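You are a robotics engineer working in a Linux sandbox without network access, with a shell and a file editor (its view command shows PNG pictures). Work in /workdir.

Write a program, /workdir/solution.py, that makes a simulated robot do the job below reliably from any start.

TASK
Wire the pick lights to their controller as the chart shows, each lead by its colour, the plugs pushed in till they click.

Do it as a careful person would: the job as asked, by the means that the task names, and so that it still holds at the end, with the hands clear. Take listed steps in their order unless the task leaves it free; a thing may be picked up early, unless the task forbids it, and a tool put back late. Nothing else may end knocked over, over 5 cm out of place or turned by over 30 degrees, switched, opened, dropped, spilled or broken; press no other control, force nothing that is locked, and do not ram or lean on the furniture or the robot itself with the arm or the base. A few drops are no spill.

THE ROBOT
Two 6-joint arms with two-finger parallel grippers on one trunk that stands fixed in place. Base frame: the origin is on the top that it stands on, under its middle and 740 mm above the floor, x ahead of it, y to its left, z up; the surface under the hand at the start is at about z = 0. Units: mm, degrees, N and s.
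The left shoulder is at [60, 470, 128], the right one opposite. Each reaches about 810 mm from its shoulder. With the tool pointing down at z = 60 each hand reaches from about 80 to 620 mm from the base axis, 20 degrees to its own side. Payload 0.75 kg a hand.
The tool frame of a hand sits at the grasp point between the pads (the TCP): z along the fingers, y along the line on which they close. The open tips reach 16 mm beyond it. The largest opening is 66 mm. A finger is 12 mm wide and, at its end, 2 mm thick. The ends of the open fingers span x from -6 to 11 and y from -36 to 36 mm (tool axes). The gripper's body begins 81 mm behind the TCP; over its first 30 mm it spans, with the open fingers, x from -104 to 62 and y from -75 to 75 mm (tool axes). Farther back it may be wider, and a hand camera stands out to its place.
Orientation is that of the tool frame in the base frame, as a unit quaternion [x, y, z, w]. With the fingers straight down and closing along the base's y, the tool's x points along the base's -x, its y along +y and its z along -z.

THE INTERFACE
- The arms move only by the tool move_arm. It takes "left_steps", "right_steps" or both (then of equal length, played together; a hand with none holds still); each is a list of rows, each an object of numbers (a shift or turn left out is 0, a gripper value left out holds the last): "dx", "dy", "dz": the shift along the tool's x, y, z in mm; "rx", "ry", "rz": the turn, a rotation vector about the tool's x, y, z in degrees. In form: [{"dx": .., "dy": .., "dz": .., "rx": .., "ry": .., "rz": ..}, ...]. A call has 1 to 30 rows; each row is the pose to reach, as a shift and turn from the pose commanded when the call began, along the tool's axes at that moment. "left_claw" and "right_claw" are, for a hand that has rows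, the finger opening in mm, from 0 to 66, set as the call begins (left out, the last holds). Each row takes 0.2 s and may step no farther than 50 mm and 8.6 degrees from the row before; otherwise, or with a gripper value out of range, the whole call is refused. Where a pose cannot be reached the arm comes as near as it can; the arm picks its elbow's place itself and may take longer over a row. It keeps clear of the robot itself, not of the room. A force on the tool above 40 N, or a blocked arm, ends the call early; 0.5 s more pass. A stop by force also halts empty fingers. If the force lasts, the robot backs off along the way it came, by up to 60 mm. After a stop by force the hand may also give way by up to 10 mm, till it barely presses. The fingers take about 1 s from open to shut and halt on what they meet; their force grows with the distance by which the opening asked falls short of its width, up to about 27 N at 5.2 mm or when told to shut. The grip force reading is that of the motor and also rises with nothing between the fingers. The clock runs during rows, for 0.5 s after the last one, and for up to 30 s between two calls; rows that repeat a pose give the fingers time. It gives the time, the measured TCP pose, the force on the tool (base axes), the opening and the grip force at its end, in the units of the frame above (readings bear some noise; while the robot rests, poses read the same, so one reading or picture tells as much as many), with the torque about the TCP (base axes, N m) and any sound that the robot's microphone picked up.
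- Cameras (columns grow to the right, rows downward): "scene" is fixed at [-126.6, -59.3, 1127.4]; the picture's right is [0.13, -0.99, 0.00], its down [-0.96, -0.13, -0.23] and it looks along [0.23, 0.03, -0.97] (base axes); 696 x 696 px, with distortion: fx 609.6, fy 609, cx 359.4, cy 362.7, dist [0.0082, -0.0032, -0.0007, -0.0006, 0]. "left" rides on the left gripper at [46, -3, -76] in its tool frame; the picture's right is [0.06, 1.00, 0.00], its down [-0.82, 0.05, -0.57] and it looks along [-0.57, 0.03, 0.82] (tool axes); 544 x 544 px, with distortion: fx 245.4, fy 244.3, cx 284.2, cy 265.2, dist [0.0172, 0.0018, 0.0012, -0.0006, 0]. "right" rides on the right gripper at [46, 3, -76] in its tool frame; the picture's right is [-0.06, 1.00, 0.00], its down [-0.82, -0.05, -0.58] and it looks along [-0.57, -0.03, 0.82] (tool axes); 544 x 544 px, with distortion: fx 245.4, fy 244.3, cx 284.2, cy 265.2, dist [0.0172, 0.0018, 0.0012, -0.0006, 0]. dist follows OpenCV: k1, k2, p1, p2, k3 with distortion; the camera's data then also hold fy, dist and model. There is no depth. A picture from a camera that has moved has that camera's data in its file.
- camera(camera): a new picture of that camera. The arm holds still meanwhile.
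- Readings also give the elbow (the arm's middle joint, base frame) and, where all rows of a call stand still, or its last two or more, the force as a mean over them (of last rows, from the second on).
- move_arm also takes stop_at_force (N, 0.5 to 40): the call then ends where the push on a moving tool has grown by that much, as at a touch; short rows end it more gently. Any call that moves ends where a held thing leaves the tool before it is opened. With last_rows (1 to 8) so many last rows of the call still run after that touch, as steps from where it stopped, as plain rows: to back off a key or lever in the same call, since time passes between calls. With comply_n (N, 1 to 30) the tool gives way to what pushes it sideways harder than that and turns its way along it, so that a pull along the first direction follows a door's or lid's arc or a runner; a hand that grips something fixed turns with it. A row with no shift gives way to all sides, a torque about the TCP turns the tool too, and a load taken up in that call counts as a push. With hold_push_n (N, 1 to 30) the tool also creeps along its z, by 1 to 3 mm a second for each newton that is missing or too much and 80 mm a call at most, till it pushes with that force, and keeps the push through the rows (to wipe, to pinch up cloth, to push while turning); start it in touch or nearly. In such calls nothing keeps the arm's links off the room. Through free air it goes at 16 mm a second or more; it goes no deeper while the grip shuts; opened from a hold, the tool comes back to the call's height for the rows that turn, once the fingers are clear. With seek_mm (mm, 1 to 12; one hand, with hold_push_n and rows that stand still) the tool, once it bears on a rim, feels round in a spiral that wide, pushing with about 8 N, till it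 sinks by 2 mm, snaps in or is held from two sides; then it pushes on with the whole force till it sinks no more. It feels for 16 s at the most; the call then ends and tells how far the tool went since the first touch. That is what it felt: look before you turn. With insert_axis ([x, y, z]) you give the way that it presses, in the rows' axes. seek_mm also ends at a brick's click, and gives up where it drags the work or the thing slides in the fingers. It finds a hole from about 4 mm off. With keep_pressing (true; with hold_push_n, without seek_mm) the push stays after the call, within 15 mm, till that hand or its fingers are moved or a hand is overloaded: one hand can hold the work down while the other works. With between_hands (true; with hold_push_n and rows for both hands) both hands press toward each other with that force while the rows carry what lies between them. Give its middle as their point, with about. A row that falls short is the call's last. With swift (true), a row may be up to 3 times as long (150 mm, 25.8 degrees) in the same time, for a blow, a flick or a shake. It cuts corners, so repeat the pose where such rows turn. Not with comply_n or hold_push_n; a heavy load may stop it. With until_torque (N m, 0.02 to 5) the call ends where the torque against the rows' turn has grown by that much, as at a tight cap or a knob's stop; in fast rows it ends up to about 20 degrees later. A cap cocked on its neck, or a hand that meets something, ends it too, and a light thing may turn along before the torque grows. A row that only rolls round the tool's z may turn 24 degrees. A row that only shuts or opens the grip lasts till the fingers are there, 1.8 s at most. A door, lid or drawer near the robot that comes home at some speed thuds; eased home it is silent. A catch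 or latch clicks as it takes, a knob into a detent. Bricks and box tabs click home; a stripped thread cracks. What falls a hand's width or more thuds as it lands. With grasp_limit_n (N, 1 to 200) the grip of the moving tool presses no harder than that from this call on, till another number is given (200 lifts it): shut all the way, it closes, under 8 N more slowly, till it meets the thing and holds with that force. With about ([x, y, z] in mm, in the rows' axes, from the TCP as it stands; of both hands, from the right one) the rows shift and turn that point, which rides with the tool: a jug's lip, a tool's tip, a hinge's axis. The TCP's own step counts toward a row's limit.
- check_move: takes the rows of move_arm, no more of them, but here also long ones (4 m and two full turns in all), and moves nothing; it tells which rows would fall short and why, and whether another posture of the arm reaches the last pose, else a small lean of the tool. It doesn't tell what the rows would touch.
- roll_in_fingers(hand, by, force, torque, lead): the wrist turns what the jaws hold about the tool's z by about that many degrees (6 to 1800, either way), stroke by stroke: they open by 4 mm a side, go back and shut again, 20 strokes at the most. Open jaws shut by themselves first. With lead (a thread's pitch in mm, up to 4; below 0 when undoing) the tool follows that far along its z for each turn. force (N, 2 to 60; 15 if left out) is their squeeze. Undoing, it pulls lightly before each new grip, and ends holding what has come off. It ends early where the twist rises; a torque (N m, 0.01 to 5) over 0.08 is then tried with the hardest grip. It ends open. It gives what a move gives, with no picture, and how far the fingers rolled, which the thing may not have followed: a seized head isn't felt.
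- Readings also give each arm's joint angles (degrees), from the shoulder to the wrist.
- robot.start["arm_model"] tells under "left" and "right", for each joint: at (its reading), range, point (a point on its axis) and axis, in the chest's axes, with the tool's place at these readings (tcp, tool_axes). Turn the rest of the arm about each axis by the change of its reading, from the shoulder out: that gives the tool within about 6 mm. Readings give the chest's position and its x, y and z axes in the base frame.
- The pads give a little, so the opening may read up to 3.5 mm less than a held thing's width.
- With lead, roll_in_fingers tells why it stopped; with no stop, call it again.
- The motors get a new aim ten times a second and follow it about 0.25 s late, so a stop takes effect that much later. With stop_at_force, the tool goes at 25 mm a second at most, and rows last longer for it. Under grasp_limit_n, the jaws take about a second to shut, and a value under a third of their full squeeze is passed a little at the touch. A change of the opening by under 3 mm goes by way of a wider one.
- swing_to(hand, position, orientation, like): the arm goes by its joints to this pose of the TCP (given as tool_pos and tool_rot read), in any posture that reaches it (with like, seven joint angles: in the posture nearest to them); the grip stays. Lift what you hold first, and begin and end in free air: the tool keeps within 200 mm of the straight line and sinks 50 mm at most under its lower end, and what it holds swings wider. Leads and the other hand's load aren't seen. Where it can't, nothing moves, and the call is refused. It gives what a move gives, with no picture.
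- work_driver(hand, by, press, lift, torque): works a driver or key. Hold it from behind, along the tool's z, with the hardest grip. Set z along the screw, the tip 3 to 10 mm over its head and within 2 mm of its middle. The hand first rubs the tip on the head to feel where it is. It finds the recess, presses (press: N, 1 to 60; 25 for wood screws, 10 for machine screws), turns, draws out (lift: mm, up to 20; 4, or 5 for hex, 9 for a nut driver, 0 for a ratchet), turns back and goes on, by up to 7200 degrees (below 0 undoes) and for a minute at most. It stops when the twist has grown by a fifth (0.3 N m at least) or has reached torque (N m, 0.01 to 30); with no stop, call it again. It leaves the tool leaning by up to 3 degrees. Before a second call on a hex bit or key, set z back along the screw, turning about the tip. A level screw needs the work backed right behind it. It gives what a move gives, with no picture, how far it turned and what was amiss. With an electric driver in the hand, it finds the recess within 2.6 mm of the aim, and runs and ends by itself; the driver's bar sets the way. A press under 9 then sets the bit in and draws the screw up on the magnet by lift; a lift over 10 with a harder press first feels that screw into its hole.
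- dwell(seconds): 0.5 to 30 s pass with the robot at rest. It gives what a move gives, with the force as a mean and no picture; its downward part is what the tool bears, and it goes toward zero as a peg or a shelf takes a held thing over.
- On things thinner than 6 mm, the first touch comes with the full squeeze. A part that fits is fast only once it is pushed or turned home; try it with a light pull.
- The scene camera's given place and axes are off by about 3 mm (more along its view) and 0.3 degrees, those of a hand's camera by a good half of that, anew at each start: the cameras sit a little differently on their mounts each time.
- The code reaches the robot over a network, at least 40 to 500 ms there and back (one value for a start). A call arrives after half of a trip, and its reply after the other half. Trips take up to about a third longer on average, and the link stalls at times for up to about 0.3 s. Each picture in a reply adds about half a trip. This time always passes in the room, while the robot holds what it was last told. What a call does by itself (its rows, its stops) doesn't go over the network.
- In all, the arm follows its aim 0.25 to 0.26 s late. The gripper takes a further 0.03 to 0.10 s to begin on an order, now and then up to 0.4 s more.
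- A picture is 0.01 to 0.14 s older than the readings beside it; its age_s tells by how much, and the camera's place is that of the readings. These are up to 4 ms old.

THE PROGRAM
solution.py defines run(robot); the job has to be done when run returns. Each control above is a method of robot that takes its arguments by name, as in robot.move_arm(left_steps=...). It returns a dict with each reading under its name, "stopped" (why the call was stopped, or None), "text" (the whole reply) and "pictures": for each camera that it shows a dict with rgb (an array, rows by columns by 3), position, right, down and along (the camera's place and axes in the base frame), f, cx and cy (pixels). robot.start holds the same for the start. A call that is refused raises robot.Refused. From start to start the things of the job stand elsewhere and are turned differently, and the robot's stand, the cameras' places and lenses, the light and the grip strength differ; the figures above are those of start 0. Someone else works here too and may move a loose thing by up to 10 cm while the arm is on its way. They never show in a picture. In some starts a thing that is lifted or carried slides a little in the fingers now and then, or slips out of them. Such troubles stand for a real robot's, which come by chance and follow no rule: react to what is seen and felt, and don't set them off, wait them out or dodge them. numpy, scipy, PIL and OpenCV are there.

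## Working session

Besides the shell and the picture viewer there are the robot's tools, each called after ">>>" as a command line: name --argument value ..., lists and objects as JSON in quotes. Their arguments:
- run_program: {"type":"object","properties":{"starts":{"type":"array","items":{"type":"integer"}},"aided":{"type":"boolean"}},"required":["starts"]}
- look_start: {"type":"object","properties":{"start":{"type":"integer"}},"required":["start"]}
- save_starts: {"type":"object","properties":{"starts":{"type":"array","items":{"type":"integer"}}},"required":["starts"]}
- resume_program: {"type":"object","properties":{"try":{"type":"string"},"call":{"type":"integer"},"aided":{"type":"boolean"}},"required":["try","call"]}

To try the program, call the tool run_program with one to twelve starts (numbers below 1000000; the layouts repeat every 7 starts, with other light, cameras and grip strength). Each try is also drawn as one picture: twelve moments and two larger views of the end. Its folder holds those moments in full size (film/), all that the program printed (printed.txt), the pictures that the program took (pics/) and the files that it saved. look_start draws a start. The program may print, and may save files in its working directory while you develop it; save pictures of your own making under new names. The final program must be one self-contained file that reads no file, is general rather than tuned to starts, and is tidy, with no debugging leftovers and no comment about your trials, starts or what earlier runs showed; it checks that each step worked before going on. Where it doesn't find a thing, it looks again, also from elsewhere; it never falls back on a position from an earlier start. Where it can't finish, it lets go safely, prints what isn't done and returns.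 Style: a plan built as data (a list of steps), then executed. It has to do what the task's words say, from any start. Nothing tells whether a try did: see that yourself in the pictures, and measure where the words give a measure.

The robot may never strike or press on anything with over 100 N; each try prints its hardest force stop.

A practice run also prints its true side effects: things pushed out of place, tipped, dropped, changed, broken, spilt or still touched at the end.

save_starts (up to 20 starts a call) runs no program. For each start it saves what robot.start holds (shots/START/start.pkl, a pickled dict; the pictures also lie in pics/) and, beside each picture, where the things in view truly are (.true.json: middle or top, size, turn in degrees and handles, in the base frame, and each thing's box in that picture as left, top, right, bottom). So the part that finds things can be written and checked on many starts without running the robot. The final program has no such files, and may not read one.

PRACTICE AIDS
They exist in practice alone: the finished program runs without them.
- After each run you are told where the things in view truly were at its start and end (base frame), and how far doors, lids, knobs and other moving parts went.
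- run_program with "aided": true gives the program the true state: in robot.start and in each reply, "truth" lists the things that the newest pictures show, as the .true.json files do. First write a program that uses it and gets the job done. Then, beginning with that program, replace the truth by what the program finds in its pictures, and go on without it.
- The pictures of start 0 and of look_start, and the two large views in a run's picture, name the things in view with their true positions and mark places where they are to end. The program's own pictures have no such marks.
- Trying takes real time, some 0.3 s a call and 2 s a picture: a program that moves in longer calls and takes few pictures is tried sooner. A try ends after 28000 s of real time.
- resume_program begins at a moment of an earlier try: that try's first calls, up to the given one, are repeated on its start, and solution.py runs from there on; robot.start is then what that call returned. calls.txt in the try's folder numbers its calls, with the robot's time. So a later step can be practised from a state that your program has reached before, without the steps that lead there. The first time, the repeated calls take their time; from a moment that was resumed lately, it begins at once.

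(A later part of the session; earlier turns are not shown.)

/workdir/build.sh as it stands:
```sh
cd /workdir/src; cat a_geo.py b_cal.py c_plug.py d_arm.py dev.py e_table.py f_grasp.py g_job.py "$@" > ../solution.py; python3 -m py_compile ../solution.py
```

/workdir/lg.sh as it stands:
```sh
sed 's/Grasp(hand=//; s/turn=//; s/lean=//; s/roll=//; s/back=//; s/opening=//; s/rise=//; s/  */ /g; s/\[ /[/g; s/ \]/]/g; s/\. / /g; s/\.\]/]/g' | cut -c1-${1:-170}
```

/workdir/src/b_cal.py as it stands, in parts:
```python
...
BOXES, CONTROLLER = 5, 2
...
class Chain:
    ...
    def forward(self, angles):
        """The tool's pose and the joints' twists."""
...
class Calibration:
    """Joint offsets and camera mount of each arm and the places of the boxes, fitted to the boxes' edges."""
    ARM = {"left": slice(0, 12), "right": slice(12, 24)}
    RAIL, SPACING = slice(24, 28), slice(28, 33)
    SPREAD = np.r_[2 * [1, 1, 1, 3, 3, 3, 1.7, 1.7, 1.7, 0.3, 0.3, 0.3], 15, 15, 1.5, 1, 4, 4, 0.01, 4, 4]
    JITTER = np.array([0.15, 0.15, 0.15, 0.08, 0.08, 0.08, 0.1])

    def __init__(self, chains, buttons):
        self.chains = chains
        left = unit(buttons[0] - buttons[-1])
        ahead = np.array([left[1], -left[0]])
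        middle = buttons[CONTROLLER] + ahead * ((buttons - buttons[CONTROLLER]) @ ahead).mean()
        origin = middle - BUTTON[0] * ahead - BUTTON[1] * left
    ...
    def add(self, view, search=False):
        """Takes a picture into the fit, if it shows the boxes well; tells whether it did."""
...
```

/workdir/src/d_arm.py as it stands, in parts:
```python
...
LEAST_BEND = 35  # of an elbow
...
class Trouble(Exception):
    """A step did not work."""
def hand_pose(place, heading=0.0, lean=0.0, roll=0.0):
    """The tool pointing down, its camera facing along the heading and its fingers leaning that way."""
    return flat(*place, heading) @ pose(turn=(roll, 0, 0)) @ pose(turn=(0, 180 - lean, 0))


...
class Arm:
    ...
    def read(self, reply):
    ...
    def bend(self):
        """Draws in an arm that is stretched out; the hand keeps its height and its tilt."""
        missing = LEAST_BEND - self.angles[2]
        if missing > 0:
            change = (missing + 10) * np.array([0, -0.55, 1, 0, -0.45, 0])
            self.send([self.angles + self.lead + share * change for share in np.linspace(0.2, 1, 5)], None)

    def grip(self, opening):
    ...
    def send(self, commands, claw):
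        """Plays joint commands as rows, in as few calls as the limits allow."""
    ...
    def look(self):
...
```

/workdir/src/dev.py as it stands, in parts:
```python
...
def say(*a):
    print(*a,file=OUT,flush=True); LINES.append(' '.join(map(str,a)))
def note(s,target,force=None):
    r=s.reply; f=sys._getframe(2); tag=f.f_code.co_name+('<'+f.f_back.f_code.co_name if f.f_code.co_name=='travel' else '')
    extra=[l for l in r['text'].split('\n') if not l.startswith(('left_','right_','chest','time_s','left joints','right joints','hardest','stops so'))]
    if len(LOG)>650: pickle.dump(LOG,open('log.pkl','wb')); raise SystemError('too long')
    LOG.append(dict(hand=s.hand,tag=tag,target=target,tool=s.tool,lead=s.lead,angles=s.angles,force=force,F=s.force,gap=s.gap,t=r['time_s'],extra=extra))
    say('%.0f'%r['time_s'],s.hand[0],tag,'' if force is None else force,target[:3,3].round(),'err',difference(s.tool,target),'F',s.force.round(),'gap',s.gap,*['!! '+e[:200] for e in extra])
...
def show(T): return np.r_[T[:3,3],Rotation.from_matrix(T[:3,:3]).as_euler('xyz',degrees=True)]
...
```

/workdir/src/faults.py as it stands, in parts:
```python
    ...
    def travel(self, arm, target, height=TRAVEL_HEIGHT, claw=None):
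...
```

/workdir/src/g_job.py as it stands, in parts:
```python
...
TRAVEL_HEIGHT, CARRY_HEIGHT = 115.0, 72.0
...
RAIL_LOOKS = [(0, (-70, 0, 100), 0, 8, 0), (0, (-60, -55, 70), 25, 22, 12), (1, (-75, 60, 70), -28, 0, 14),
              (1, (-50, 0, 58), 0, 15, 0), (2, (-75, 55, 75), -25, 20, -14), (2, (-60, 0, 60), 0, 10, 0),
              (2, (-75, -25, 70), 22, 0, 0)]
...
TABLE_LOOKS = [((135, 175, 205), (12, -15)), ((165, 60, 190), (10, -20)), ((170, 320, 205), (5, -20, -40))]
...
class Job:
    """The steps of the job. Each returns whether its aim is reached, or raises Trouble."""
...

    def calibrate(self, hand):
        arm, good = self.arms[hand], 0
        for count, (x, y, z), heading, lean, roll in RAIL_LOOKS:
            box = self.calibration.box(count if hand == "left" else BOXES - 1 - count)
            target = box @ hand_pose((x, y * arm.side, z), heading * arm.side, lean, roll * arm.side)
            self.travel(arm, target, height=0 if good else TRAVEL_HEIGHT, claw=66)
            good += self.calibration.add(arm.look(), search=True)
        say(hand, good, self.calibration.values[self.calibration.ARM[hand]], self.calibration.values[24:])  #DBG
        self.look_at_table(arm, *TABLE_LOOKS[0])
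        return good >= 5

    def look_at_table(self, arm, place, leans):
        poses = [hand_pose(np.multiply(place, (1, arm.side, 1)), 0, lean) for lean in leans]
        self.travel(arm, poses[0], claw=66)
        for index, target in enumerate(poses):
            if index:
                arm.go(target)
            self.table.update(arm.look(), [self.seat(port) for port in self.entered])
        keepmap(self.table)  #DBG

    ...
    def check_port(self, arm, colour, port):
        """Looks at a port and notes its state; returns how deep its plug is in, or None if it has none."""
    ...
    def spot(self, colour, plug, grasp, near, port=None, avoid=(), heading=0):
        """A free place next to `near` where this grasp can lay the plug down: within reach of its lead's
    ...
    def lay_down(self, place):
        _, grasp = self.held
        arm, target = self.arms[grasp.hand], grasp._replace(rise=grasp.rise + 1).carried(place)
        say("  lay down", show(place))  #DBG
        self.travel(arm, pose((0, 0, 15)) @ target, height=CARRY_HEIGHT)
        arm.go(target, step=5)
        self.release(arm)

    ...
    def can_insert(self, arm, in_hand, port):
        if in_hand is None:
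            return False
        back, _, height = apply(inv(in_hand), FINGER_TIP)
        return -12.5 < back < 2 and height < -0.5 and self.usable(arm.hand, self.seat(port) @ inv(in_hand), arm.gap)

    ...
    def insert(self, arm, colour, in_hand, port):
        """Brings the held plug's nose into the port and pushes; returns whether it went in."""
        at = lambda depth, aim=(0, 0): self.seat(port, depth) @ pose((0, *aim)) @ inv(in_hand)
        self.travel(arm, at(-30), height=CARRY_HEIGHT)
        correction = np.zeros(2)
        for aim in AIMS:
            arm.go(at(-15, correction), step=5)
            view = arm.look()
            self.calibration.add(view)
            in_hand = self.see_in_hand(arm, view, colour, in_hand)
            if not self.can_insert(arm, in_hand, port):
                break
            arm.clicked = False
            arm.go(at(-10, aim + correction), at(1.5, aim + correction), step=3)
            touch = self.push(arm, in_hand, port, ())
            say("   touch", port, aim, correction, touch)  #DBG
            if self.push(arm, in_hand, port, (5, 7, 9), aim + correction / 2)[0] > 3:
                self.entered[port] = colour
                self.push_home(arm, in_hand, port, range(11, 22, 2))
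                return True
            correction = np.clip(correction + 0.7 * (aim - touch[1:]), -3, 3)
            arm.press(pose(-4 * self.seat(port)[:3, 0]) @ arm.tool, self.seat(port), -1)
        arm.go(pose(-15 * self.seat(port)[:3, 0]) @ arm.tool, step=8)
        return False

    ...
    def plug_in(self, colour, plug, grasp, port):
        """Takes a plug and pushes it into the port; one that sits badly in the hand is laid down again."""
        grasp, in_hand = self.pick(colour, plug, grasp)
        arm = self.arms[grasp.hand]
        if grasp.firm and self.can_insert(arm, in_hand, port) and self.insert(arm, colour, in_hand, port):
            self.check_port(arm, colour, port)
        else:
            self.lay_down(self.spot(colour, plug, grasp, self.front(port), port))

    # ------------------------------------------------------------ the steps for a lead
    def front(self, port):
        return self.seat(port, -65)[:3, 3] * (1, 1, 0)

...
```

```bash
cd /workdir; head -22 runs/018_start105/log.txt | sh lg.sh 200; echo; grep -n "^left \|^right \|^{\|in port\|TROUB\|  pick " runs/018_start117/log.txt | head -24 | sh lg.sh 200;  grep "touch" runs/018_start117/log.txt | sed -n 5,14p
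```

```text
STEP park the left hand
6 l go [432 126 252] err [0 0 0 -0 0 0] F [10 -10 9] gap 66.0 !! stopped in row 14 (left hand): the arm was blocked; the commanded pose is now the measured one
TROUBLE Trouble('stopped in row 14 (left hand): the arm was blocked; the commanded pose is now the measured one')
11 l travel<travel [250 430 225] err [-4.3 1.4 -0.2 -1.3 -0.8 -0] F [3 -1 2] gap 66.0
STEP park the right hand
13 r travel<travel [250 -430 225] err [-1.3 -1.2 -1.6 0.3 -0.3 0.1] F [3 2 2] gap 66.1
STEP find the chart and the boxes
16 l travel<travel [250 170 370] err [1.7 -0.6 -1.9 0.6 0.3 0.1] F [-2 3 -3] gap 66.0
 view 0
{'green': (1, 2), 'red': (3, 4), 'blue': (5, 6), 'yellow': (7, 8)} [228 -9.9 0 -0.2 324.5 165.8 0 -157.8 -303.6]
STEP measure the boxes with the right hand
20 l travel<travel [250 430 225] err [-1 0.2 1.3 -0.6 -0.3 0.1] F [3 0 1] gap 66.0
22 r travel<travel [157 -313 100] err [2.6 1.7 1.7 -5.8 3.3 -0.1] F [2 3 0] gap 66.1
 view 1
25 r travel<travel [167 -258 70] err [0.1 -1.2 -2.2 -0.4 -0.1 0] F [1 1 2] gap 66.1
 view 2
30 r travel<travel [152 -227 70] err [1 0.9 0.4 0.1 0 -0.2] F [-0 1 2] gap 66.1
 view 3
32 r travel<travel [188 -201 58] err [-0.3 -0.2 -0.4 -0.3 -0 0] F [0 0 3] gap 66.1
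 view 4
35 r travel<travel [161 -106 75] err [-1.3 0.8 -0.7 -0.2 0 0.4] F [-2 -5 0] gap 66.1
 view 5

10:{'green': (1, 2), 'red': (3, 4), 'blue': (5, 6), 'yellow': (7, 8)} [252.5 -21.4 0 3.7 322.4 165.7 0 -159.8 -309.9]
27:right 5 [1.9 0.2 -0.1 -2.7 -1.6 2.7 0.2 0.9 -1.7 0.1 -0.1 -0] [231.9 -28.2 0.2 1.2 322.4 165.7 0 -170 -316.3]
48:left 7 [-1 0.3 -0.2 2.3 -0.1 -3.9 1.8 2 -6.1 -0.1 0 0] [238.9 -31.1 -0.5 0.2 329.9 169.8 0 -170 -316.3]
77: pick green [144.5 105 6 0 0 -30] 'left', 0, 15, 0, 5, 30, 1)
110: in port 1 [12.3 0.1 -0.9] 0.80 latched
116: pick green [92 49.5 6 0 0 -70] 'left', 0, 15, -10, 5, 30, 1)
132:TROUBLE Trouble('INJECTED drop green [155 136 72]')
140: pick green [170 127.5 6 0 0 -30] 'left', 0, 15, 0, 5, 30, 1)
172: in port 2 [12.1 0.4 -0.4] 0.73 latched
187: pick red [185 -123 6 0 0 -30] 'right', 0, 15, 0, 5, 30, 1)
206:TROUBLE Trouble('INJECTED drop red [149 84 72]')
215: pick red [143 -195 6 0 0 -60] 'right', 0, 15, 0, 5, 30, 1)
262: in port 4 [13.3 -0.3 0.4] 0.86 latched
268: pick red [162.5 87 6 0 0 20] 'left', 0, 15, 0, 5, 30, 1)
307: in port 3 [11.8 -0.2 1.5] 0.84 latched
321: pick yellow [101 -255 6 0 0 0] 'right', 0, 15, 0, 5, 30, 1)
340:TROUBLE Trouble('INJECTED drop yellow [145 -113 72]')
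349: pick yellow [92 -198 6 0 0 -30] 'right', 0, 15, 0, 5, 30, 1)
465:TROUBLE Trouble('INJECTED drop yellow [164 -309 72]')
474: pick yellow [183.5 -310.5 6 0 0 -10] 'right', 0, 15, 0, 5, 30, 1)
597: pick yellow [153.5 -303 6 0 0 -10] 'right', 0, 15, 0, 5, 30, 1)
720: pick yellow [153.5 -300 6 0 0 0] 'right', 0, 15, 0, 5, 30, 1)
843: pick yellow [149 -298.5 6 0 0 0] 'right', 0, 15, 0, 5, 30, 1)
966: pick yellow [149 -300 6 0 0 0] 'right', 0, 15, 0, 5, 30, 1)
   touch 3 (0, 0) [0. 0.] [-0.4 -1.3 -1.9]
   touch 8 (0, 0) [0. 0.] [-0.9  1.1 -0.5]
   touch 8 (0, 0) [-0.8  0.4] [-1.  -1.7 -2.4]
   touch 8 (0, 0) [0.4 2.1] [-1.6  0.1 -0.1]
   touch 8 (0, 1.3) [0.4 2.1] [-0.3  0.6  1.4]
   touch 8 (1.3, 0) [-0.1  2.1] [-0.2  0.6  0.2]
   touch 8 (0, -1.3) [0.4 1.9] [-1.1  0.4 -1.1]
   touch 8 (-1.3, 0) [0.1 1.8] [-0.9 -0.7 -0.2]
   touch 8 (0, 0) [-0.3  1.9] [-0.5 -0.9  0. ]
   touch 8 (0, 0) [0. 0.] [-0.5  1.7 -1.9]
```

View /workdir/runs/018_start117/film.png

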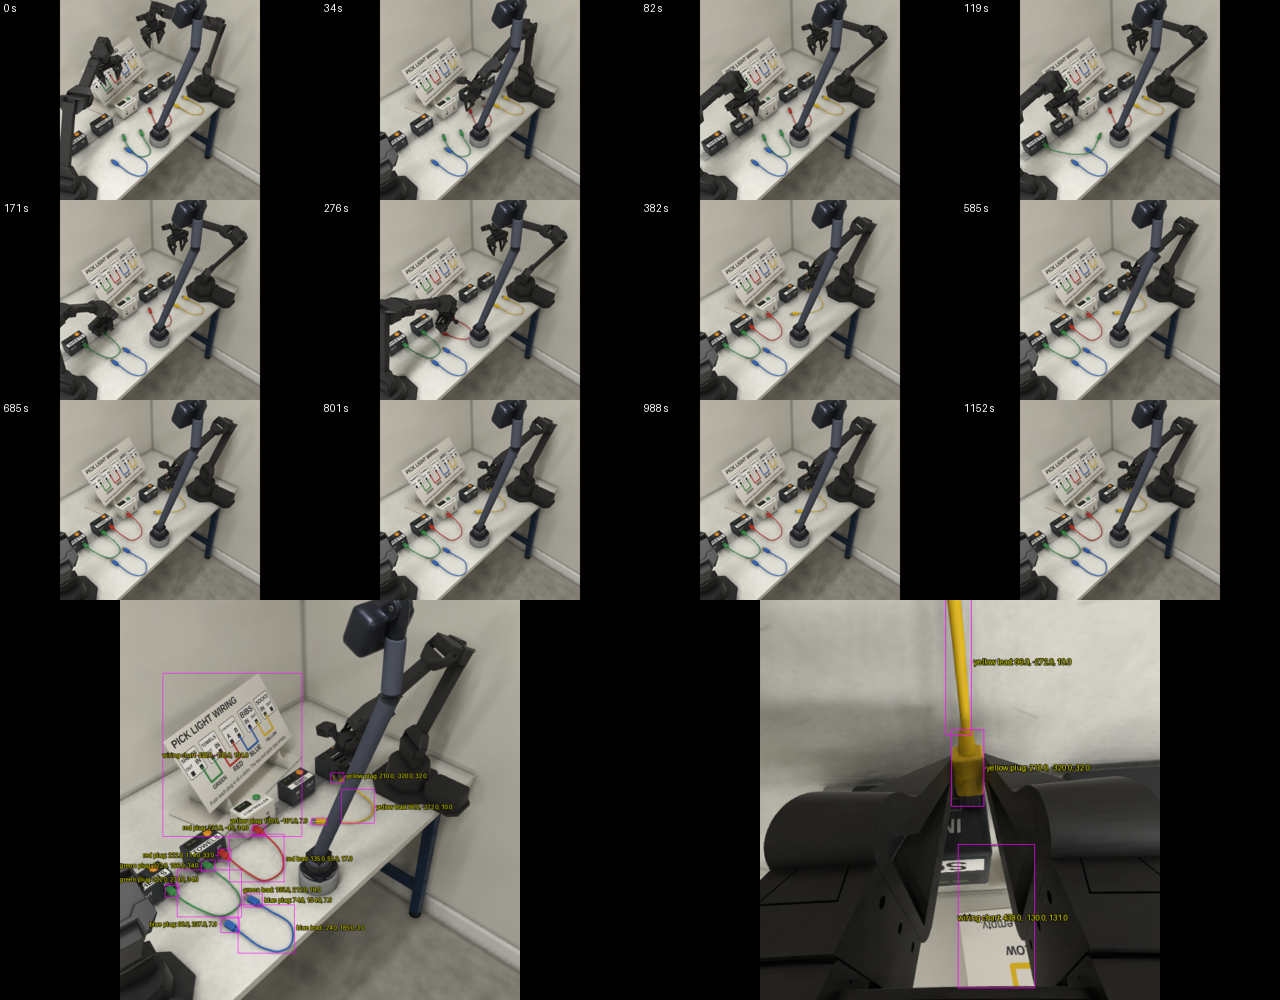

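```bash
cd /workdir; head -8 runs/018_start105/calls.txt; cat > src/exp5.py <<'E'
def run(robot):
    job=Job(robot); a=job.arms['left']
    print(a.angles,show(a.tool))
    a.bend(); print(a.angles,a.lead,show(a.tool)); print([l for l in a.reply['text'].split('\n') if not l.startswith(('right_','chest'))])
E
sh build.sh exp5.py
```

```text
1 1.6 s move_arm
2 5.5 s move_arm
3 7.1 s move_arm
4 10.6 s move_arm
5 12.8 s move_arm
6 12.9 s camera
7 16.4 s move_arm
8 16.5 s camera
```

>>> run_program --starts '[105]'

```text
start 105: the program ran to its end; ended at 2 s after 1 calls; force stops 0; side effects: none; picture: runs/019_start105/film.png
truly, at the start (base frame, mm): red lead middle [108.0, -5.0, 3.0]; red plug middle [208.0, -21.0, 7.0], turned -125.0 degrees; red plug middle [156.0, -95.0, 7.0], turned -125.0 degrees; green lead middle [88.0, 129.0, 3.0]; green plug middle [196.0, 131.0, 7.0], turned -125.0 degrees; green plug middle [145.0, 57.0, 7.0], turned -125.0 degrees; blue lead middle [-29.0, 234.0, 3.0]; blue plug middle [69.0, 261.0, 7.0], turned -101.0 degrees; blue plug middle [51.0, 173.0, 7.0], turned -101.0 degrees; yellow lead middle [-12.0, -167.0, 3.0]; yellow plug middle [89.0, -150.0, 7.0], turned -106.0 degrees; yellow plug middle [63.0, -236.0, 7.0], turned -106.0 degrees; wiring chart middle [434.0, -16.0, 131.0], turned -87.0 degrees
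truly, at the end (base frame, mm): red lead middle [108.0, -5.0, 3.0]; red plug middle [208.0, -21.0, 7.0], turned -125.0 degrees; red plug middle [156.0, -95.0, 7.0], turned -125.0 degrees; green lead middle [88.0, 129.0, 3.0]; green plug middle [196.0, 131.0, 7.0], turned -125.0 degrees; green plug middle [145.0, 57.0, 7.0], turned -125.0 degrees; blue lead middle [-29.0, 234.0, 3.0]; blue plug middle [69.0, 261.0, 7.0], turned -101.0 degrees; blue plug middle [51.0, 173.0, 7.0], turned -101.0 degrees; yellow lead middle [-12.0, -167.0, 3.0]; yellow plug middle [89.0, -150.0, 7.0], turned -106.0 degrees; yellow plug middle [63.0, -236.0, 7.0], turned -106.0 degrees; wiring chart middle [434.0, -16.0, 131.0], turned -87.0 degrees
[ 55.5  47.2  10.6   0.  123.4  55.1] [349.   49.4 248.4 179.   -0.6 179.7]
[ 55.5  48.8   5.9   0.  126.6  55.1] [  0.  -20.5  39.1   0.  -18.7   0. ] [346.2  53.5 254.5 178.9  -0.7 179.7]
['time_s: 1.6', 'left_tool_pos: [346.7, 53.7, 254.6]', 'left_tool_rot: [0.003, 1.0, 0.009, -0.005]', 'left_wrist_force: [3.1, -4.1, 5.1]', 'left_moment: [-0.12, -0.09, 0.0]', 'left_finger_gap: 66.0', 'left_gripper_force: 0.0', 'left_joint angles: [55.5, 48.8, 0.0, 5.9, 0.0, 126.6, 55.1]', 'left_elbow: [208.4, 253.0, 279.8]', "left joints allow a turn about the tool's z of: [230.0, -120.0]"]
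```

```bash
cd /workdir/src; python3 - <<'E'
def rep(a,b):
    global s
    assert s.count(a)>=1,a
    s=s.replace(a,b)
s=open('d_arm.py').read()
rep('''            change = (missing + 10) * np.array([0, -0.55, 1, 0, -0.45, 0])
            self.send([self.angles + self.lead + share * change for share in np.linspace(0.2, 1, 5)], None)
''','''            angles = self.angles + (missing + 10) * np.array([0, -0.55, 1, 0, -0.45, 0])
            tool = self.chain.forward(angles)[0]
            self.read(self.robot.swing_to(hand=self.hand, position=tool[:3, 3].tolist(),
                                          orientation=Rotation.from_matrix(tool[:3, :3]).as_quat().tolist(),
                                          like=np.insert(angles, 2, 0).tolist()))
            self.lead = np.clip(angles - self.angles, -1, 1)
            note(self, tool)  #DBG
            if self.angles[2] < LEAST_BEND:
                raise Trouble(f"the {self.hand} arm is still stretched out")
''')
open('d_arm.py','w').write(s)
s=open('g_job.py').read()
i=s.index("    def calibrate(self"); j=s.index("    def look_at_table")
s=s[:i]+'''    def measure_box(self, arm, count, place, heading, lean, roll):
        box = self.calibration.box(count if arm.hand == "left" else BOXES - 1 - count)
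        target = box @ hand_pose(np.multiply(place, (1, arm.side, 1)), heading * arm.side, lean, roll * arm.side)
        self.travel(arm, target, height=CARRY_HEIGHT, claw=66)
        return self.calibration.add(arm.look(), search=True)

    def calibrate(self, hand):
        """Measures the boxes on a hand's side, and with them that arm; a look that fails is taken again."""
        arm, missed = self.arms[hand], RAIL_LOOKS
        for _ in range(2):
            missed = [look for look in missed if not self.measure_box(arm, *look)]
            say("   missed", missed)  #DBG
        say(hand, self.calibration.values[self.calibration.ARM[hand]], self.calibration.values[24:])  #DBG
        self.look_at_table(arm, *TABLE_LOOKS[0])
        return len(missed) <= 2 and len({look[0] for look in RAIL_LOOKS if look not in missed}) == 3

'''+s[j:]
rep('''            self.calibration.add(view)
''','''            self.calibration.add(view)
            say("   port seen", self.calibration.sightings[-1].view is view)  #DBG
''')
rep('''        if grasp.firm and self.can_insert(arm, in_hand, port) and self.insert(arm, colour, in_hand, port):
            self.check_port(arm, colour, port)
        else:
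            self.lay_down(self.spot(colour, plug, grasp, self.front(port), port))
''','''        ready = grasp.firm and self.can_insert(arm, in_hand, port)
        if ready and self.insert(arm, colour, in_hand, port):
            self.check_port(arm, colour, port)
            return
        self.lay_down(self.spot(colour, plug, grasp, self.front(port), port))
        if ready:
            self.calibrate(grasp.hand)
''')
open('g_job.py','w').write(s)
s=open('b_cal.py').read()
rep("15, 15, 1.5, 1, 4, 4, 0.01, 4, 4]","20, 20, 1.5, 2, 8, 6, 0.01, 6, 8]")
open('b_cal.py','w').write(s)
E
sed -i 's/MODE = .*/MODE = dict(drop=0.05, scramble=3, blind=0.7)/' faults.py; cd ..; sh build.sh faults.py
```

```text
(no output)
```

>>> run_program --starts '[105,117,111,118,119,120,121,122,123]'

```text
start 105: the program crashed; ended at 1181 s after 889 calls; force stops 0; side effects: none; picture: runs/020_start105/film.png
truly, at the start (base frame, mm): red lead middle [108.0, -5.0, 3.0]; red plug middle [208.0, -21.0, 7.0], turned -125.0 degrees; red plug middle [156.0, -95.0, 7.0], turned -125.0 degrees; green lead middle [88.0, 129.0, 3.0]; green plug middle [196.0, 131.0, 7.0], turned -125.0 degrees; green plug middle [145.0, 57.0, 7.0], turned -125.0 degrees; blue lead middle [-29.0, 234.0, 3.0]; blue plug middle [69.0, 261.0, 7.0], turned -101.0 degrees; blue plug middle [51.0, 173.0, 7.0], turned -101.0 degrees; yellow lead middle [-12.0, -167.0, 3.0]; yellow plug middle [89.0, -150.0, 7.0], turned -106.0 degrees; yellow plug middle [63.0, -236.0, 7.0], turned -106.0 degrees; wiring chart middle [434.0, -16.0, 131.0], turned -87.0 degrees
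truly, at the end (base frame, mm): red lead middle [122.0, -122.0, 3.0]; red plug middle [207.0, -33.0, 7.0], turned -67.0 degrees; red plug middle [207.0, -207.0, 7.0], turned -109.0 degrees; green lead middle [102.0, 227.0, 13.0]; green plug middle [222.0, 274.0, 34.0], turned -90.0 degrees; green plug middle [153.0, 160.0, 7.0], turned -99.0 degrees; blue lead middle [-34.0, 273.0, 3.0]; blue plug middle [68.0, 264.0, 7.0], turned -123.0 degrees; blue plug middle [-1.0, 165.0, 7.0], turned -145.0 degrees; yellow lead middle [134.0, -280.0, 18.0]; yellow plug middle [222.0, -226.0, 34.0], turned -90.0 degrees; yellow plug middle [222.0, -334.0, 34.0], turned -90.0 degrees; wiring chart middle [434.0, -16.0, 131.0], turned -87.0 degrees
truly, parts that move: teal mailer right inner wall turns from 90 (shut) to 0 (open) degrees: 0 at the start, 0 to 0 on the way, 0 at the end
blind
scramble red [ 109.  -159.5   17.9  -19.6]
scramble blue [ -1.6 163.   40.3 -84.3]
scramble yellow [  47.9 -212.3   14.3  -16.3]
Traceback (most recent call last):
  File "solution.py", line 1425, in run
    _run(robot)
    ~~~~^^^^^^^
  File "solution.py", line 1368, in run
    carry_out(job, job.wiring_plan())
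    ~~~~~~~~~^^^^^^^^^^^^^^^^^^^^^^^^
  File "solution.py", line 1349, in carry_out
    if step.action(*step.arguments):
       ~~~~~~~~~~~^^^^^^^^^^^^^^^^^
  File "solution.py", line 1312, in wire
    self.advance(colour, ports)
    ~~~~~~~~~~~~^^^^^^^^^^^^^^^
  File "solution.py", line 1286, in advance
    return self.plug_in(colour, plug, grasp, port)
           ~~~~~~~~~~~~^^^^^^^^^^^^^^^^^^^^^^^^^^^
  File "solution.py", line 1251, in plug_in
    self.calibrate(grasp.hand)
    ~~~~~~~~~~~~~~^^^^^^^^^^^^
  File "solution.py", line 978, in calibrate
    missed = [look for look in missed if not self.measure_box(arm, *look)]
                                             ~~~~~~~~~~~~~~~~^^^^^^^^^^^^
  File "solution.py", line 971, in measure_box
    self.travel(arm, target, height=CARRY_HEIGHT, claw=66)
    ~~~~~~~~~~~^^^^^^^^^^^^^^^^^^^^^^^^^^^^^^^^^^^^^^^^^^^
  File "solution.py", line 1399, in travel
    return old_travel(self, arm, target, height, claw)
  File "solution.py", line 926, in travel
    arm.go(first, *way, last, target, step=40, claw=claw)
    ~~~~~~^^^^^^^^^^^^^^^^^^^^^^^^^^^^^^^^^^^^^^^^^^^^^^^
  File "solution.py", line 622, in go
    note(self, here)  #DBG
    ~~~~^^^^^^^^^^^^
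  File "solution.py", line 701, in note
    if len(LOG)>650: pickle.dump(LOG,open('log.pkl','wb')); raise SystemError('too long')
                                                            ^^^^^^^^^^^^^^^^^^^^^^^^^^^^^
SystemError: too long

start 117: the program ran to its end; ended at 155 s after 95 calls; force stops 0; side effects: none; picture: runs/020_start117/film.png
truly, at the start (base frame, mm): red lead middle [79.0, -116.0, 3.0]; red plug middle [181.0, -124.0, 7.0], turned -121.0 degrees; red plug middle [135.0, -201.0, 7.0], turned -121.0 degrees; green lead middle [35.0, 101.0, 3.0]; green plug middle [141.0, 107.0, 7.0], turned -118.0 degrees; green plug middle [99.0, 27.0, 7.0], turned -118.0 degrees; blue lead middle [-28.0, 185.0, 3.0]; blue plug middle [60.0, 237.0, 7.0], turned -85.0 degrees; blue plug middle [67.0, 147.0, 7.0], turned -85.0 degrees; yellow lead middle [7.0, -302.0, 3.0]; yellow plug middle [97.0, -253.0, 7.0], turned -88.0 degrees; yellow plug middle [101.0, -343.0, 7.0], turned -88.0 degrees; wiring chart middle [438.0, -130.0, 131.0], turned -77.0 degrees
truly, at the end (base frame, mm): red lead middle [79.0, -116.0, 3.0]; red plug middle [181.0, -124.0, 7.0], turned -121.0 degrees; red plug middle [135.0, -201.0, 7.0], turned -121.0 degrees; green lead middle [35.0, 101.0, 3.0]; green plug middle [141.0, 107.0, 7.0], turned -118.0 degrees; green plug middle [99.0, 27.0, 7.0], turned -118.0 degrees; blue lead middle [-28.0, 185.0, 3.0]; blue plug middle [60.0, 237.0, 7.0], turned -85.0 degrees; blue plug middle [67.0, 147.0, 7.0], turned -85.0 degrees; yellow lead middle [7.0, -302.0, 3.0]; yellow plug middle [97.0, -253.0, 7.0], turned -88.0 degrees; yellow plug middle [101.0, -343.0, 7.0], turned -88.0 degrees;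 wiring chart middle [438.0, -130.0, 131.0], turned -77.0 degrees
blind
Not done: measure the boxes with the right hand.
Not done: plug in both ends of the green lead.
Not done: plug in both ends of the red lead.
Not done: plug in both ends of the blue lead.
Not done: plug in both ends of the yellow lead.
picks 0 touches 0 shoves 0 troubles 0 pulls 0 views 44

start 111: the program ran to its end; ended at 174 s after 97 calls; force stops 0; side effects: none; picture: runs/020_start111/film.png
truly, at the start (base frame, mm): red lead middle [31.0, -179.0, 3.0]; red plug middle [94.0, -98.0, 7.0], turned -64.0 degrees; red plug middle [133.0, -179.0, 7.0], turned -64.0 degrees; green lead middle [95.0, 37.0, 3.0]; green plug middle [193.0, 65.0, 7.0], turned -100.0 degrees; green plug middle [177.0, -23.0, 7.0], turned -100.0 degrees; blue lead middle [-41.0, 154.0, 3.0]; blue plug middle [5.0, 245.0, 7.0], turned -53.0 degrees; blue plug middle [59.0, 173.0, 7.0], turned -53.0 degrees; yellow lead middle [35.0, -293.0, 3.0]; yellow plug middle [131.0, -257.0, 7.0], turned -96.0 degrees; yellow plug middle [122.0, -347.0, 7.0], turned -96.0 degrees; wiring chart middle [449.0, -29.0, 131.0], turned -102.0 degrees
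truly, at the end (base frame, mm): red lead middle [31.0, -179.0, 3.0]; red plug middle [94.0, -98.0, 7.0], turned -64.0 degrees; red plug middle [133.0, -179.0, 7.0], turned -64.0 degrees; green lead middle [95.0, 37.0, 3.0]; green plug middle [193.0, 65.0, 7.0], turned -100.0 degrees; green plug middle [177.0, -23.0, 7.0], turned -100.0 degrees; blue lead middle [-41.0, 154.0, 3.0]; blue plug middle [5.0, 245.0, 7.0], turned -53.0 degrees; blue plug middle [59.0, 173.0, 7.0], turned -53.0 degrees; yellow lead middle [35.0, -293.0, 3.0]; yellow plug middle [131.0, -257.0, 7.0], turned -96.0 degrees; yellow plug middle [122.0, -347.0, 7.0], turned -96.0 degrees; clip box middle [180.0, 600.0, 9.0], turned -95.0 degrees; soap box middle [50.0, 600.0, 9.0], turned -86.0 degrees; teal mailer right inner wall middle [88.0, 706.0, 2.0], turned to 0.0 degrees (shut 90.0, open 0.0); teal mailer right wall top middle [88.0, 740.0, 2.0], turned to 0.0 degrees (shut 90.0, open 0.0)
truly, parts that move: teal mailer right inner wall turns from 90 (shut) to 0 (open) degrees: 0 at the start, 0 to 0 on the way, 0 at the end; teal mailer right wall top turns from 90 (shut) to 0 (open) degrees: 0 at the start, 0 to 0 on the way, 0 at the end
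blind
Not done: measure the boxes with the right hand.
Not done: plug in both ends of the green lead.
Not done: plug in both ends of the red lead.
Not done: plug in both ends of the blue lead.
Not done: plug in both ends of the yellow lead.
picks 0 touches 0 shoves 0 troubles 0 pulls 0 views 45

start 118: the program ran to its end; ended at 613 s after 369 calls; force stops 0; side effects: none; picture: runs/020_start118/film.png
truly, at the start (base frame, mm): red lead middle [31.0, -179.0, 3.0]; red plug middle [94.0, -98.0, 7.0], turned -64.0 degrees; red plug middle [133.0, -179.0, 7.0], turned -64.0 degrees; green lead middle [95.0, 37.0, 3.0]; green plug middle [193.0, 65.0, 7.0], turned -100.0 degrees; green plug middle [177.0, -23.0, 7.0], turned -100.0 degrees; blue lead middle [-41.0, 154.0, 3.0]; blue plug middle [5.0, 245.0, 7.0], turned -53.0 degrees; blue plug middle [59.0, 173.0, 7.0], turned -53.0 degrees; yellow lead middle [35.0, -293.0, 3.0]; yellow plug middle [131.0, -257.0, 7.0], turned -96.0 degrees; yellow plug middle [122.0, -347.0, 7.0], turned -96.0 degrees; clip box middle [180.0, 600.0, 9.0], turned -95.0 degrees; wiring chart middle [449.0, -29.0, 131.0], turned -102.0 degrees; teal mailer right lid wing middle [271.0, 795.0, 2.0], turned to 0.0 degrees (shut 90.0, open 0.0); soap box middle [50.0, 600.0, 9.0], turned -86.0 degrees
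truly, at the end (base frame, mm): red lead middle [135.0, 54.0, 16.0]; red plug middle [222.0, 114.0, 33.0], turned -90.0 degrees; red plug middle [222.0, -4.0, 33.0], turned -90.0 degrees; green lead middle [134.0, 219.0, 18.0]; green plug middle [222.0, 274.0, 34.0], turned -90.0 degrees; green plug middle [223.0, 166.0, 34.0], turned -90.0 degrees; blue lead middle [135.0, -115.0, 17.0]; blue plug middle [222.0, -56.0, 33.0], turned -90.0 degrees; blue plug middle [222.0, -174.0, 34.0], turned -90.0 degrees; yellow lead middle [134.0, -279.0, 16.0]; yellow plug middle [222.0, -226.0, 33.0], turned -90.0 degrees; yellow plug middle [222.0, -334.0, 33.0], turned -90.0 degrees; clip box middle [180.0, 600.0, 9.0], turned -95.0 degrees; soap box middle [50.0, 600.0, 9.0], turned -86.0 degrees; teal mailer right inner wall middle [88.0, 706.0, 2.0], turned to 0.0 degrees (shut 90.0, open 0.0); teal mailer right wall top middle [88.0, 740.0, 2.0], turned to 0.0 degrees (shut 90.0, open 0.0)
truly, parts that move: teal mailer right lid wing turns from 90 (shut) to 0 (open) degrees: 0 at the start, 0 to 0 on the way, 0 at the end; teal mailer right inner wall turns from 90 (shut) to 0 (open) degrees: 0 at the start, 0 to 0 on the way, 0 at the end; teal mailer right wall top turns from 90 (shut) to 0 (open) degrees: 0 at the start, 0 to 0 on the way, 0 at the end
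scramble red [169.6 -30.6  25.3 -48.5]
scramble yellow [ 103.5 -191.3   22.    70.5]
scramble blue [  9.2 103.7  43.6   7.1]
All four leads are wired as the chart shows, and every plug has latched.
picks 14 touches 9 shoves 0 troubles 1 pulls 0 views 111
TROUBLE Trouble('INJECTED drop yellow [ 138. -114.   72.]')

start 119: the program ran to its end; ended at 654 s after 379 calls; force stops 0; side effects: none; picture: runs/020_start119/film.png
truly, at the start (base frame, mm): red lead middle [108.0, -5.0, 3.0]; red plug middle [208.0, -21.0, 7.0], turned -125.0 degrees; red plug middle [156.0, -95.0, 7.0], turned -125.0 degrees; green lead middle [88.0, 129.0, 3.0]; green plug middle [196.0, 131.0, 7.0], turned -125.0 degrees; green plug middle [145.0, 57.0, 7.0], turned -125.0 degrees; blue lead middle [-29.0, 234.0, 3.0]; blue plug middle [69.0, 261.0, 7.0], turned -101.0 degrees; blue plug middle [51.0, 173.0, 7.0], turned -101.0 degrees; yellow lead middle [-12.0, -167.0, 3.0]; yellow plug middle [89.0, -150.0, 7.0], turned -106.0 degrees; yellow plug middle [63.0, -236.0, 7.0], turned -106.0 degrees; clip box middle [180.0, 600.0, 9.0], turned -95.0 degrees; wiring chart middle [434.0, -16.0, 131.0], turned -87.0 degrees; soap box middle [50.0, 600.0, 9.0], turned -86.0 degrees
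truly, at the end (base frame, mm): red lead middle [135.0, 55.0, 17.0]; red plug middle [222.0, 114.0, 33.0], turned -90.0 degrees; red plug middle [222.0, -4.0, 34.0], turned -90.0 degrees; green lead middle [137.0, 203.0, 17.0]; green plug middle [221.0, 274.0, 33.0], turned -90.0 degrees; green plug middle [222.0, 166.0, 33.0], turned -90.0 degrees; blue lead middle [134.0, -115.0, 18.0]; blue plug middle [222.0, -56.0, 34.0], turned -90.0 degrees; blue plug middle [222.0, -174.0, 34.0], turned -90.0 degrees; yellow lead middle [133.0, -280.0, 17.0]; yellow plug middle [222.0, -226.0, 33.0], turned -90.0 degrees; yellow plug middle [222.0, -334.0, 33.0], turned -90.0 degrees; clip box middle [180.0, 600.0, 9.0], turned -95.0 degrees; soap box middle [50.0, 600.0, 9.0], turned -86.0 degrees; teal mailer right inner wall middle [88.0, 706.0, 2.0], turned to 0.0 degrees (shut 90.0, open 0.0)
truly, parts that move: teal mailer right inner wall turns from 90 (shut) to 0 (open) degrees: 0 at the start, 0 to 0 on the way, 0 at the end
blind
scramble red [184.3 -77.   32.4  -8.8]
scramble yellow [ 193.1 -179.6   16.2  -44.3]
scramble green [123.5 258.4  49.7 -22.4]
All four leads are wired as the chart shows, and every plug has latched.
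picks 14 touches 10 shoves 0 troubles 1 pulls 0 views 113
TROUBLE Trouble('INJECTED drop blue [173. -61.  72.]')

start 120: the program ran to its end; ended at 638 s after 399 calls; force stops 0; side effects: none; picture: runs/020_start120/film.png
truly, at the start (base frame, mm): red lead middle [113.0, -224.0, 3.0]; red plug middle [207.0, -185.0, 7.0], turned -94.0 degrees; red plug middle [201.0, -275.0, 7.0], turned -94.0 degrees; green lead middle [66.0, 87.0, 3.0]; green plug middle [168.0, 97.0, 7.0], turned -111.0 degrees; green plug middle [135.0, 13.0, 7.0], turned -111.0 degrees; blue lead middle [69.0, 258.0, 3.0]; blue plug middle [170.0, 275.0, 7.0], turned -107.0 degrees; blue plug middle [143.0, 189.0, 7.0], turned -107.0 degrees; yellow lead middle [16.0, -290.0, 4.0]; yellow plug middle [113.0, -257.0, 7.0], turned -97.0 degrees; yellow plug middle [102.0, -346.0, 7.0], turned -97.0 degrees; wiring chart middle [405.0, 75.0, 131.0], turned -86.0 degrees
truly, at the end (base frame, mm): red lead middle [137.0, 47.0, 16.0]; red plug middle [223.0, 114.0, 34.0], turned -90.0 degrees; red plug middle [222.0, -4.0, 33.0], turned -90.0 degrees; green lead middle [133.0, 220.0, 17.0]; green plug middle [221.0, 274.0, 34.0], turned -91.0 degrees; green plug middle [222.0, 166.0, 33.0], turned -90.0 degrees; blue lead middle [135.0, -115.0, 17.0]; blue plug middle [222.0, -56.0, 34.0], turned -90.0 degrees; blue plug middle [222.0, -174.0, 34.0], turned -90.0 degrees; yellow lead middle [135.0, -274.0, 16.0]; yellow plug middle [222.0, -226.0, 33.0], turned -90.0 degrees; yellow plug middle [222.0, -334.0, 33.0], turned -90.0 degrees; wiring chart middle [405.0, 75.0, 131.0], turned -86.0 degrees
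truly, parts that move: teal mailer right inner wall turns from 90 (shut) to 0 (open) degrees: 0 at the start, 0 to 0 on the way, 0 at the end; teal mailer right back ear turns from 90 (shut) to 0 (open) degrees: 0 at the start, 0 to 0 on the way, 0 at the end
blind
scramble red [ 200.5 -179.2   37.2  -28.4]
scramble blue [ 44.9 228.1  12.7   3. ]
scramble yellow [  81.2 -233.7   38.7   81.7]
All four leads are wired as the chart shows, and every plug has latched.
picks 16 touches 8 shoves 0 troubles 1 pulls 0 views 121
TROUBLE Trouble('INJECTED drop red [ 168. -154.   72.]')

start 121: the program ran to its end; ended at 636 s after 427 calls; force stops 0; side effects: none; picture: runs/020_start121/film.png
truly, at the start (base frame, mm): red lead middle [35.0, -101.0, 3.0]; red plug middle [113.0, -36.0, 7.0], turned -77.0 degrees; red plug middle [134.0, -124.0, 7.0], turned -77.0 degrees; green lead middle [96.0, 133.0, 3.0]; green plug middle [197.0, 148.0, 7.0], turned -108.0 degrees; green plug middle [170.0, 62.0, 7.0], turned -108.0 degrees; blue lead middle [84.0, 243.0, 3.0]; blue plug middle [176.0, 286.0, 7.0], turned -91.0 degrees; blue plug middle [175.0, 196.0, 7.0], turned -91.0 degrees; yellow lead middle [40.0, -272.0, 3.0]; yellow plug middle [133.0, -231.0, 7.0], turned -93.0 degrees; yellow plug middle [129.0, -321.0, 7.0], turned -93.0 degrees; wiring chart middle [483.0, -22.0, 131.0], turned -96.0 degrees; clip box middle [180.0, 600.0, 9.0], turned -95.0 degrees
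truly, at the end (base frame, mm): red lead middle [134.0, 55.0, 17.0]; red plug middle [222.0, 114.0, 33.0], turned -89.0 degrees; red plug middle [222.0, -4.0, 33.0], turned -90.0 degrees; green lead middle [134.0, 222.0, 17.0]; green plug middle [222.0, 274.0, 33.0], turned -90.0 degrees; green plug middle [222.0, 166.0, 33.0], turned -90.0 degrees; blue lead middle [135.0, -117.0, 17.0]; blue plug middle [222.0, -56.0, 34.0], turned -90.0 degrees; blue plug middle [222.0, -174.0, 33.0], turned -90.0 degrees; yellow lead middle [133.0, -280.0, 17.0]; yellow plug middle [222.0, -226.0, 34.0], turned -90.0 degrees; yellow plug middle [222.0, -334.0, 33.0], turned -90.0 degrees; clip box middle [180.0, 600.0, 9.0], turned -95.0 degrees; soap box middle [50.0, 600.0, 9.0], turned -86.0 degrees; teal mailer right inner wall middle [88.0, 706.0, 2.0], turned to 0.0 degrees (shut 90.0, open 0.0); teal mailer right wall top middle [88.0, 740.0, 2.0], turned to 0.0 degrees (shut 90.0, open 0.0)
truly, parts that move: teal mailer right inner wall turns from 90 (shut) to 0 (open) degrees: 0 at the start, 0 to 0 on the way, 0 at the end; teal mailer right wall top turns from 90 (shut) to 0 (open) degrees: 0 at the start, 0 to 0 on the way, 0 at the end
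blind
scramble red [188.4 -83.5  43.1  94.8]
scramble blue [112.7 272.7  21.8   0.5]
scramble green [140.4 116.1  14.6  85.3]
All four leads are wired as the chart shows, and every plug has latched.
picks 16 touches 9 shoves 0 troubles 1 pulls 0 views 135
TROUBLE Trouble('INJECTED drop blue [ 166. -150.   72.]')

start 122: the program ran to its end; ended at 1149 s after 766 calls; force stops 0; side effects: none; picture: runs/020_start122/film.png
truly, at the start (base frame, mm): red lead middle [78.0, -148.0, 3.0]; red plug middle [146.0, -72.0, 7.0], turned -67.0 degrees; red plug middle [180.0, -155.0, 7.0], turned -67.0 degrees; green lead middle [107.0, 125.0, 6.0]; green plug middle [207.0, 106.0, 7.0], turned -129.0 degrees; green plug middle [150.0, 36.0, 7.0], turned -129.0 degrees; blue lead middle [-3.0, 117.0, 3.0]; blue plug middle [75.0, 184.0, 7.0], turned -76.0 degrees; blue plug middle [97.0, 96.0, 7.0], turned -76.0 degrees; yellow lead middle [14.0, -294.0, 3.0]; yellow plug middle [77.0, -220.0, 7.0], turned -68.0 degrees; yellow plug middle [116.0, -287.0, 7.0], turned -60.0 degrees; wiring chart middle [459.0, -146.0, 131.0], turned -99.0 degrees; clip box middle [180.0, 600.0, 9.0], turned -95.0 degrees; soap box middle [50.0, 600.0, 9.0], turned -86.0 degrees
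truly, at the end (base frame, mm): red lead middle [158.0, 72.0, 19.0]; red plug middle [222.0, -4.0, 34.0], turned -90.0 degrees; red plug middle [222.0, 114.0, 33.0], turned -89.0 degrees; green lead middle [99.0, 252.0, 4.0]; green plug middle [152.0, 169.0, 8.0], turned -109.0 degrees; green plug middle [139.0, 267.0, 13.0], turned -84.0 degrees; blue lead middle [135.0, -115.0, 18.0]; blue plug middle [222.0, -56.0, 34.0], turned -90.0 degrees; blue plug middle [222.0, -174.0, 33.0], turned -90.0 degrees; yellow lead middle [133.0, -281.0, 17.0]; yellow plug middle [222.0, -226.0, 33.0], turned -90.0 degrees; yellow plug middle [222.0, -334.0, 33.0], turned -90.0 degrees; clip box middle [180.0, 600.0, 9.0], turned -95.0 degrees; soap box middle [50.0, 600.0, 9.0], turned -86.0 degrees; wiring chart middle [459.0, -146.0, 131.0], turned -99.0 degrees; teal mailer right inner wall middle [88.0, 706.0, 2.0], turned to 0.0 degrees (shut 90.0, open 0.0)
truly, parts that move: teal mailer right inner wall turns from 90 (shut) to 0 (open) degrees: 0 at the start, 0 to 0 on the way, 0 at the end; teal mailer right wall top turns from 90 (shut) to 0 (open) degrees: 0 at the start, 0 to 0 on the way, 0 at the end
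scramble green [ 60.7 161.6  13.8 -41.3]
scramble yellow [ 139.6 -202.    44.9   -2.5]
scramble red [159.2 -51.2  18.9 -32.7]
Not done: plug in both ends of the green lead.
picks 41 touches 6 shoves 0 troubles 9 pulls 0 views 246
TROUBLE Trouble('INJECTED drop green [137. 269.  72.]')
TROUBLE Trouble('the red plug is no longer where it was seen')
TROUBLE Trouble('the red plug is no longer where it was seen')
TROUBLE Trouble('the red plug is no longer where it was seen')
TROUBLE Trouble('the red plug is no longer where it was seen')
TROUBLE Trouble('the red plug is no longer where it was seen')
TROUBLE Trouble('the red plug is no longer where it was seen')
TROUBLE Trouble('the red plug has moved')
TROUBLE Trouble('INJECTED drop red [168.  -2.  72.]')

start 123: the program ran to its end; ended at 555 s after 362 calls; force stops 0; side effects: none; picture: runs/020_start123/film.png
truly, at the start (base frame, mm): red lead middle [70.0, -100.0, 3.0]; red plug middle [141.0, -28.0, 7.0], turned -71.0 degrees; red plug middle [171.0, -113.0, 7.0], turned -71.0 degrees; green lead middle [20.0, 125.0, 3.0]; green plug middle [117.0, 156.0, 7.0], turned -99.0 degrees; green plug middle [103.0, 67.0, 7.0], turned -99.0 degrees; blue lead middle [-74.0, 190.0, 3.0]; blue plug middle [13.0, 243.0, 7.0], turned -85.0 degrees; blue plug middle [21.0, 153.0, 7.0], turned -85.0 degrees; yellow lead middle [-24.0, -237.0, 3.0]; yellow plug middle [78.0, -242.0, 7.0], turned -119.0 degrees; yellow plug middle [35.0, -321.0, 7.0], turned -119.0 degrees; clip box middle [180.0, 600.0, 9.0], turned -95.0 degrees; wiring chart middle [428.0, 67.0, 131.0], turned -91.0 degrees
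truly, at the end (base frame, mm): red lead middle [135.0, 58.0, 16.0]; red plug middle [222.0, 114.0, 34.0], turned -90.0 degrees; red plug middle [222.0, -4.0, 33.0], turned -90.0 degrees; green lead middle [134.0, 220.0, 17.0]; green plug middle [222.0, 274.0, 34.0], turned -90.0 degrees; green plug middle [222.0, 166.0, 34.0], turned -90.0 degrees; blue lead middle [135.0, -116.0, 17.0]; blue plug middle [222.0, -56.0, 33.0], turned -90.0 degrees; blue plug middle [222.0, -174.0, 34.0], turned -90.0 degrees; yellow lead middle [133.0, -280.0, 17.0]; yellow plug middle [221.0, -226.0, 33.0], turned -89.0 degrees; yellow plug middle [223.0, -334.0, 34.0], turned -90.0 degrees; clip box middle [180.0, 600.0, 9.0], turned -95.0 degrees; soap box middle [50.0, 600.0, 9.0], turned -86.0 degrees; teal mailer right inner wall middle [88.0, 706.0, 2.0], turned to 0.0 degrees (shut 90.0, open 0.0); teal mailer right wall top middle [88.0, 740.0, 2.0], turned to 0.0 degrees (shut 90.0, open 0.0)
truly, parts that move: teal mailer right inner wall turns from 90 (shut) to 0 (open) degrees: 0 at the start, 0 to 0 on the way, 0 at the end; teal mailer right wall top turns from 90 (shut) to 0 (open) degrees: 0 at the start, 0 to 0 on the way, 0 at the end
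blind
scramble yellow [  43.3 -116.    31.3   72.9]
scramble red [ 121.  -162.3   25.    56.5]
scramble green [164.8 218.4  44.   79.4]
All four leads are wired as the chart shows, and every plug has latched.
picks 14 touches 8 shoves 0 troubles 1 pulls 0 views 111
TROUBLE Trouble('INJECTED drop red [166.  86.  72.]')
```

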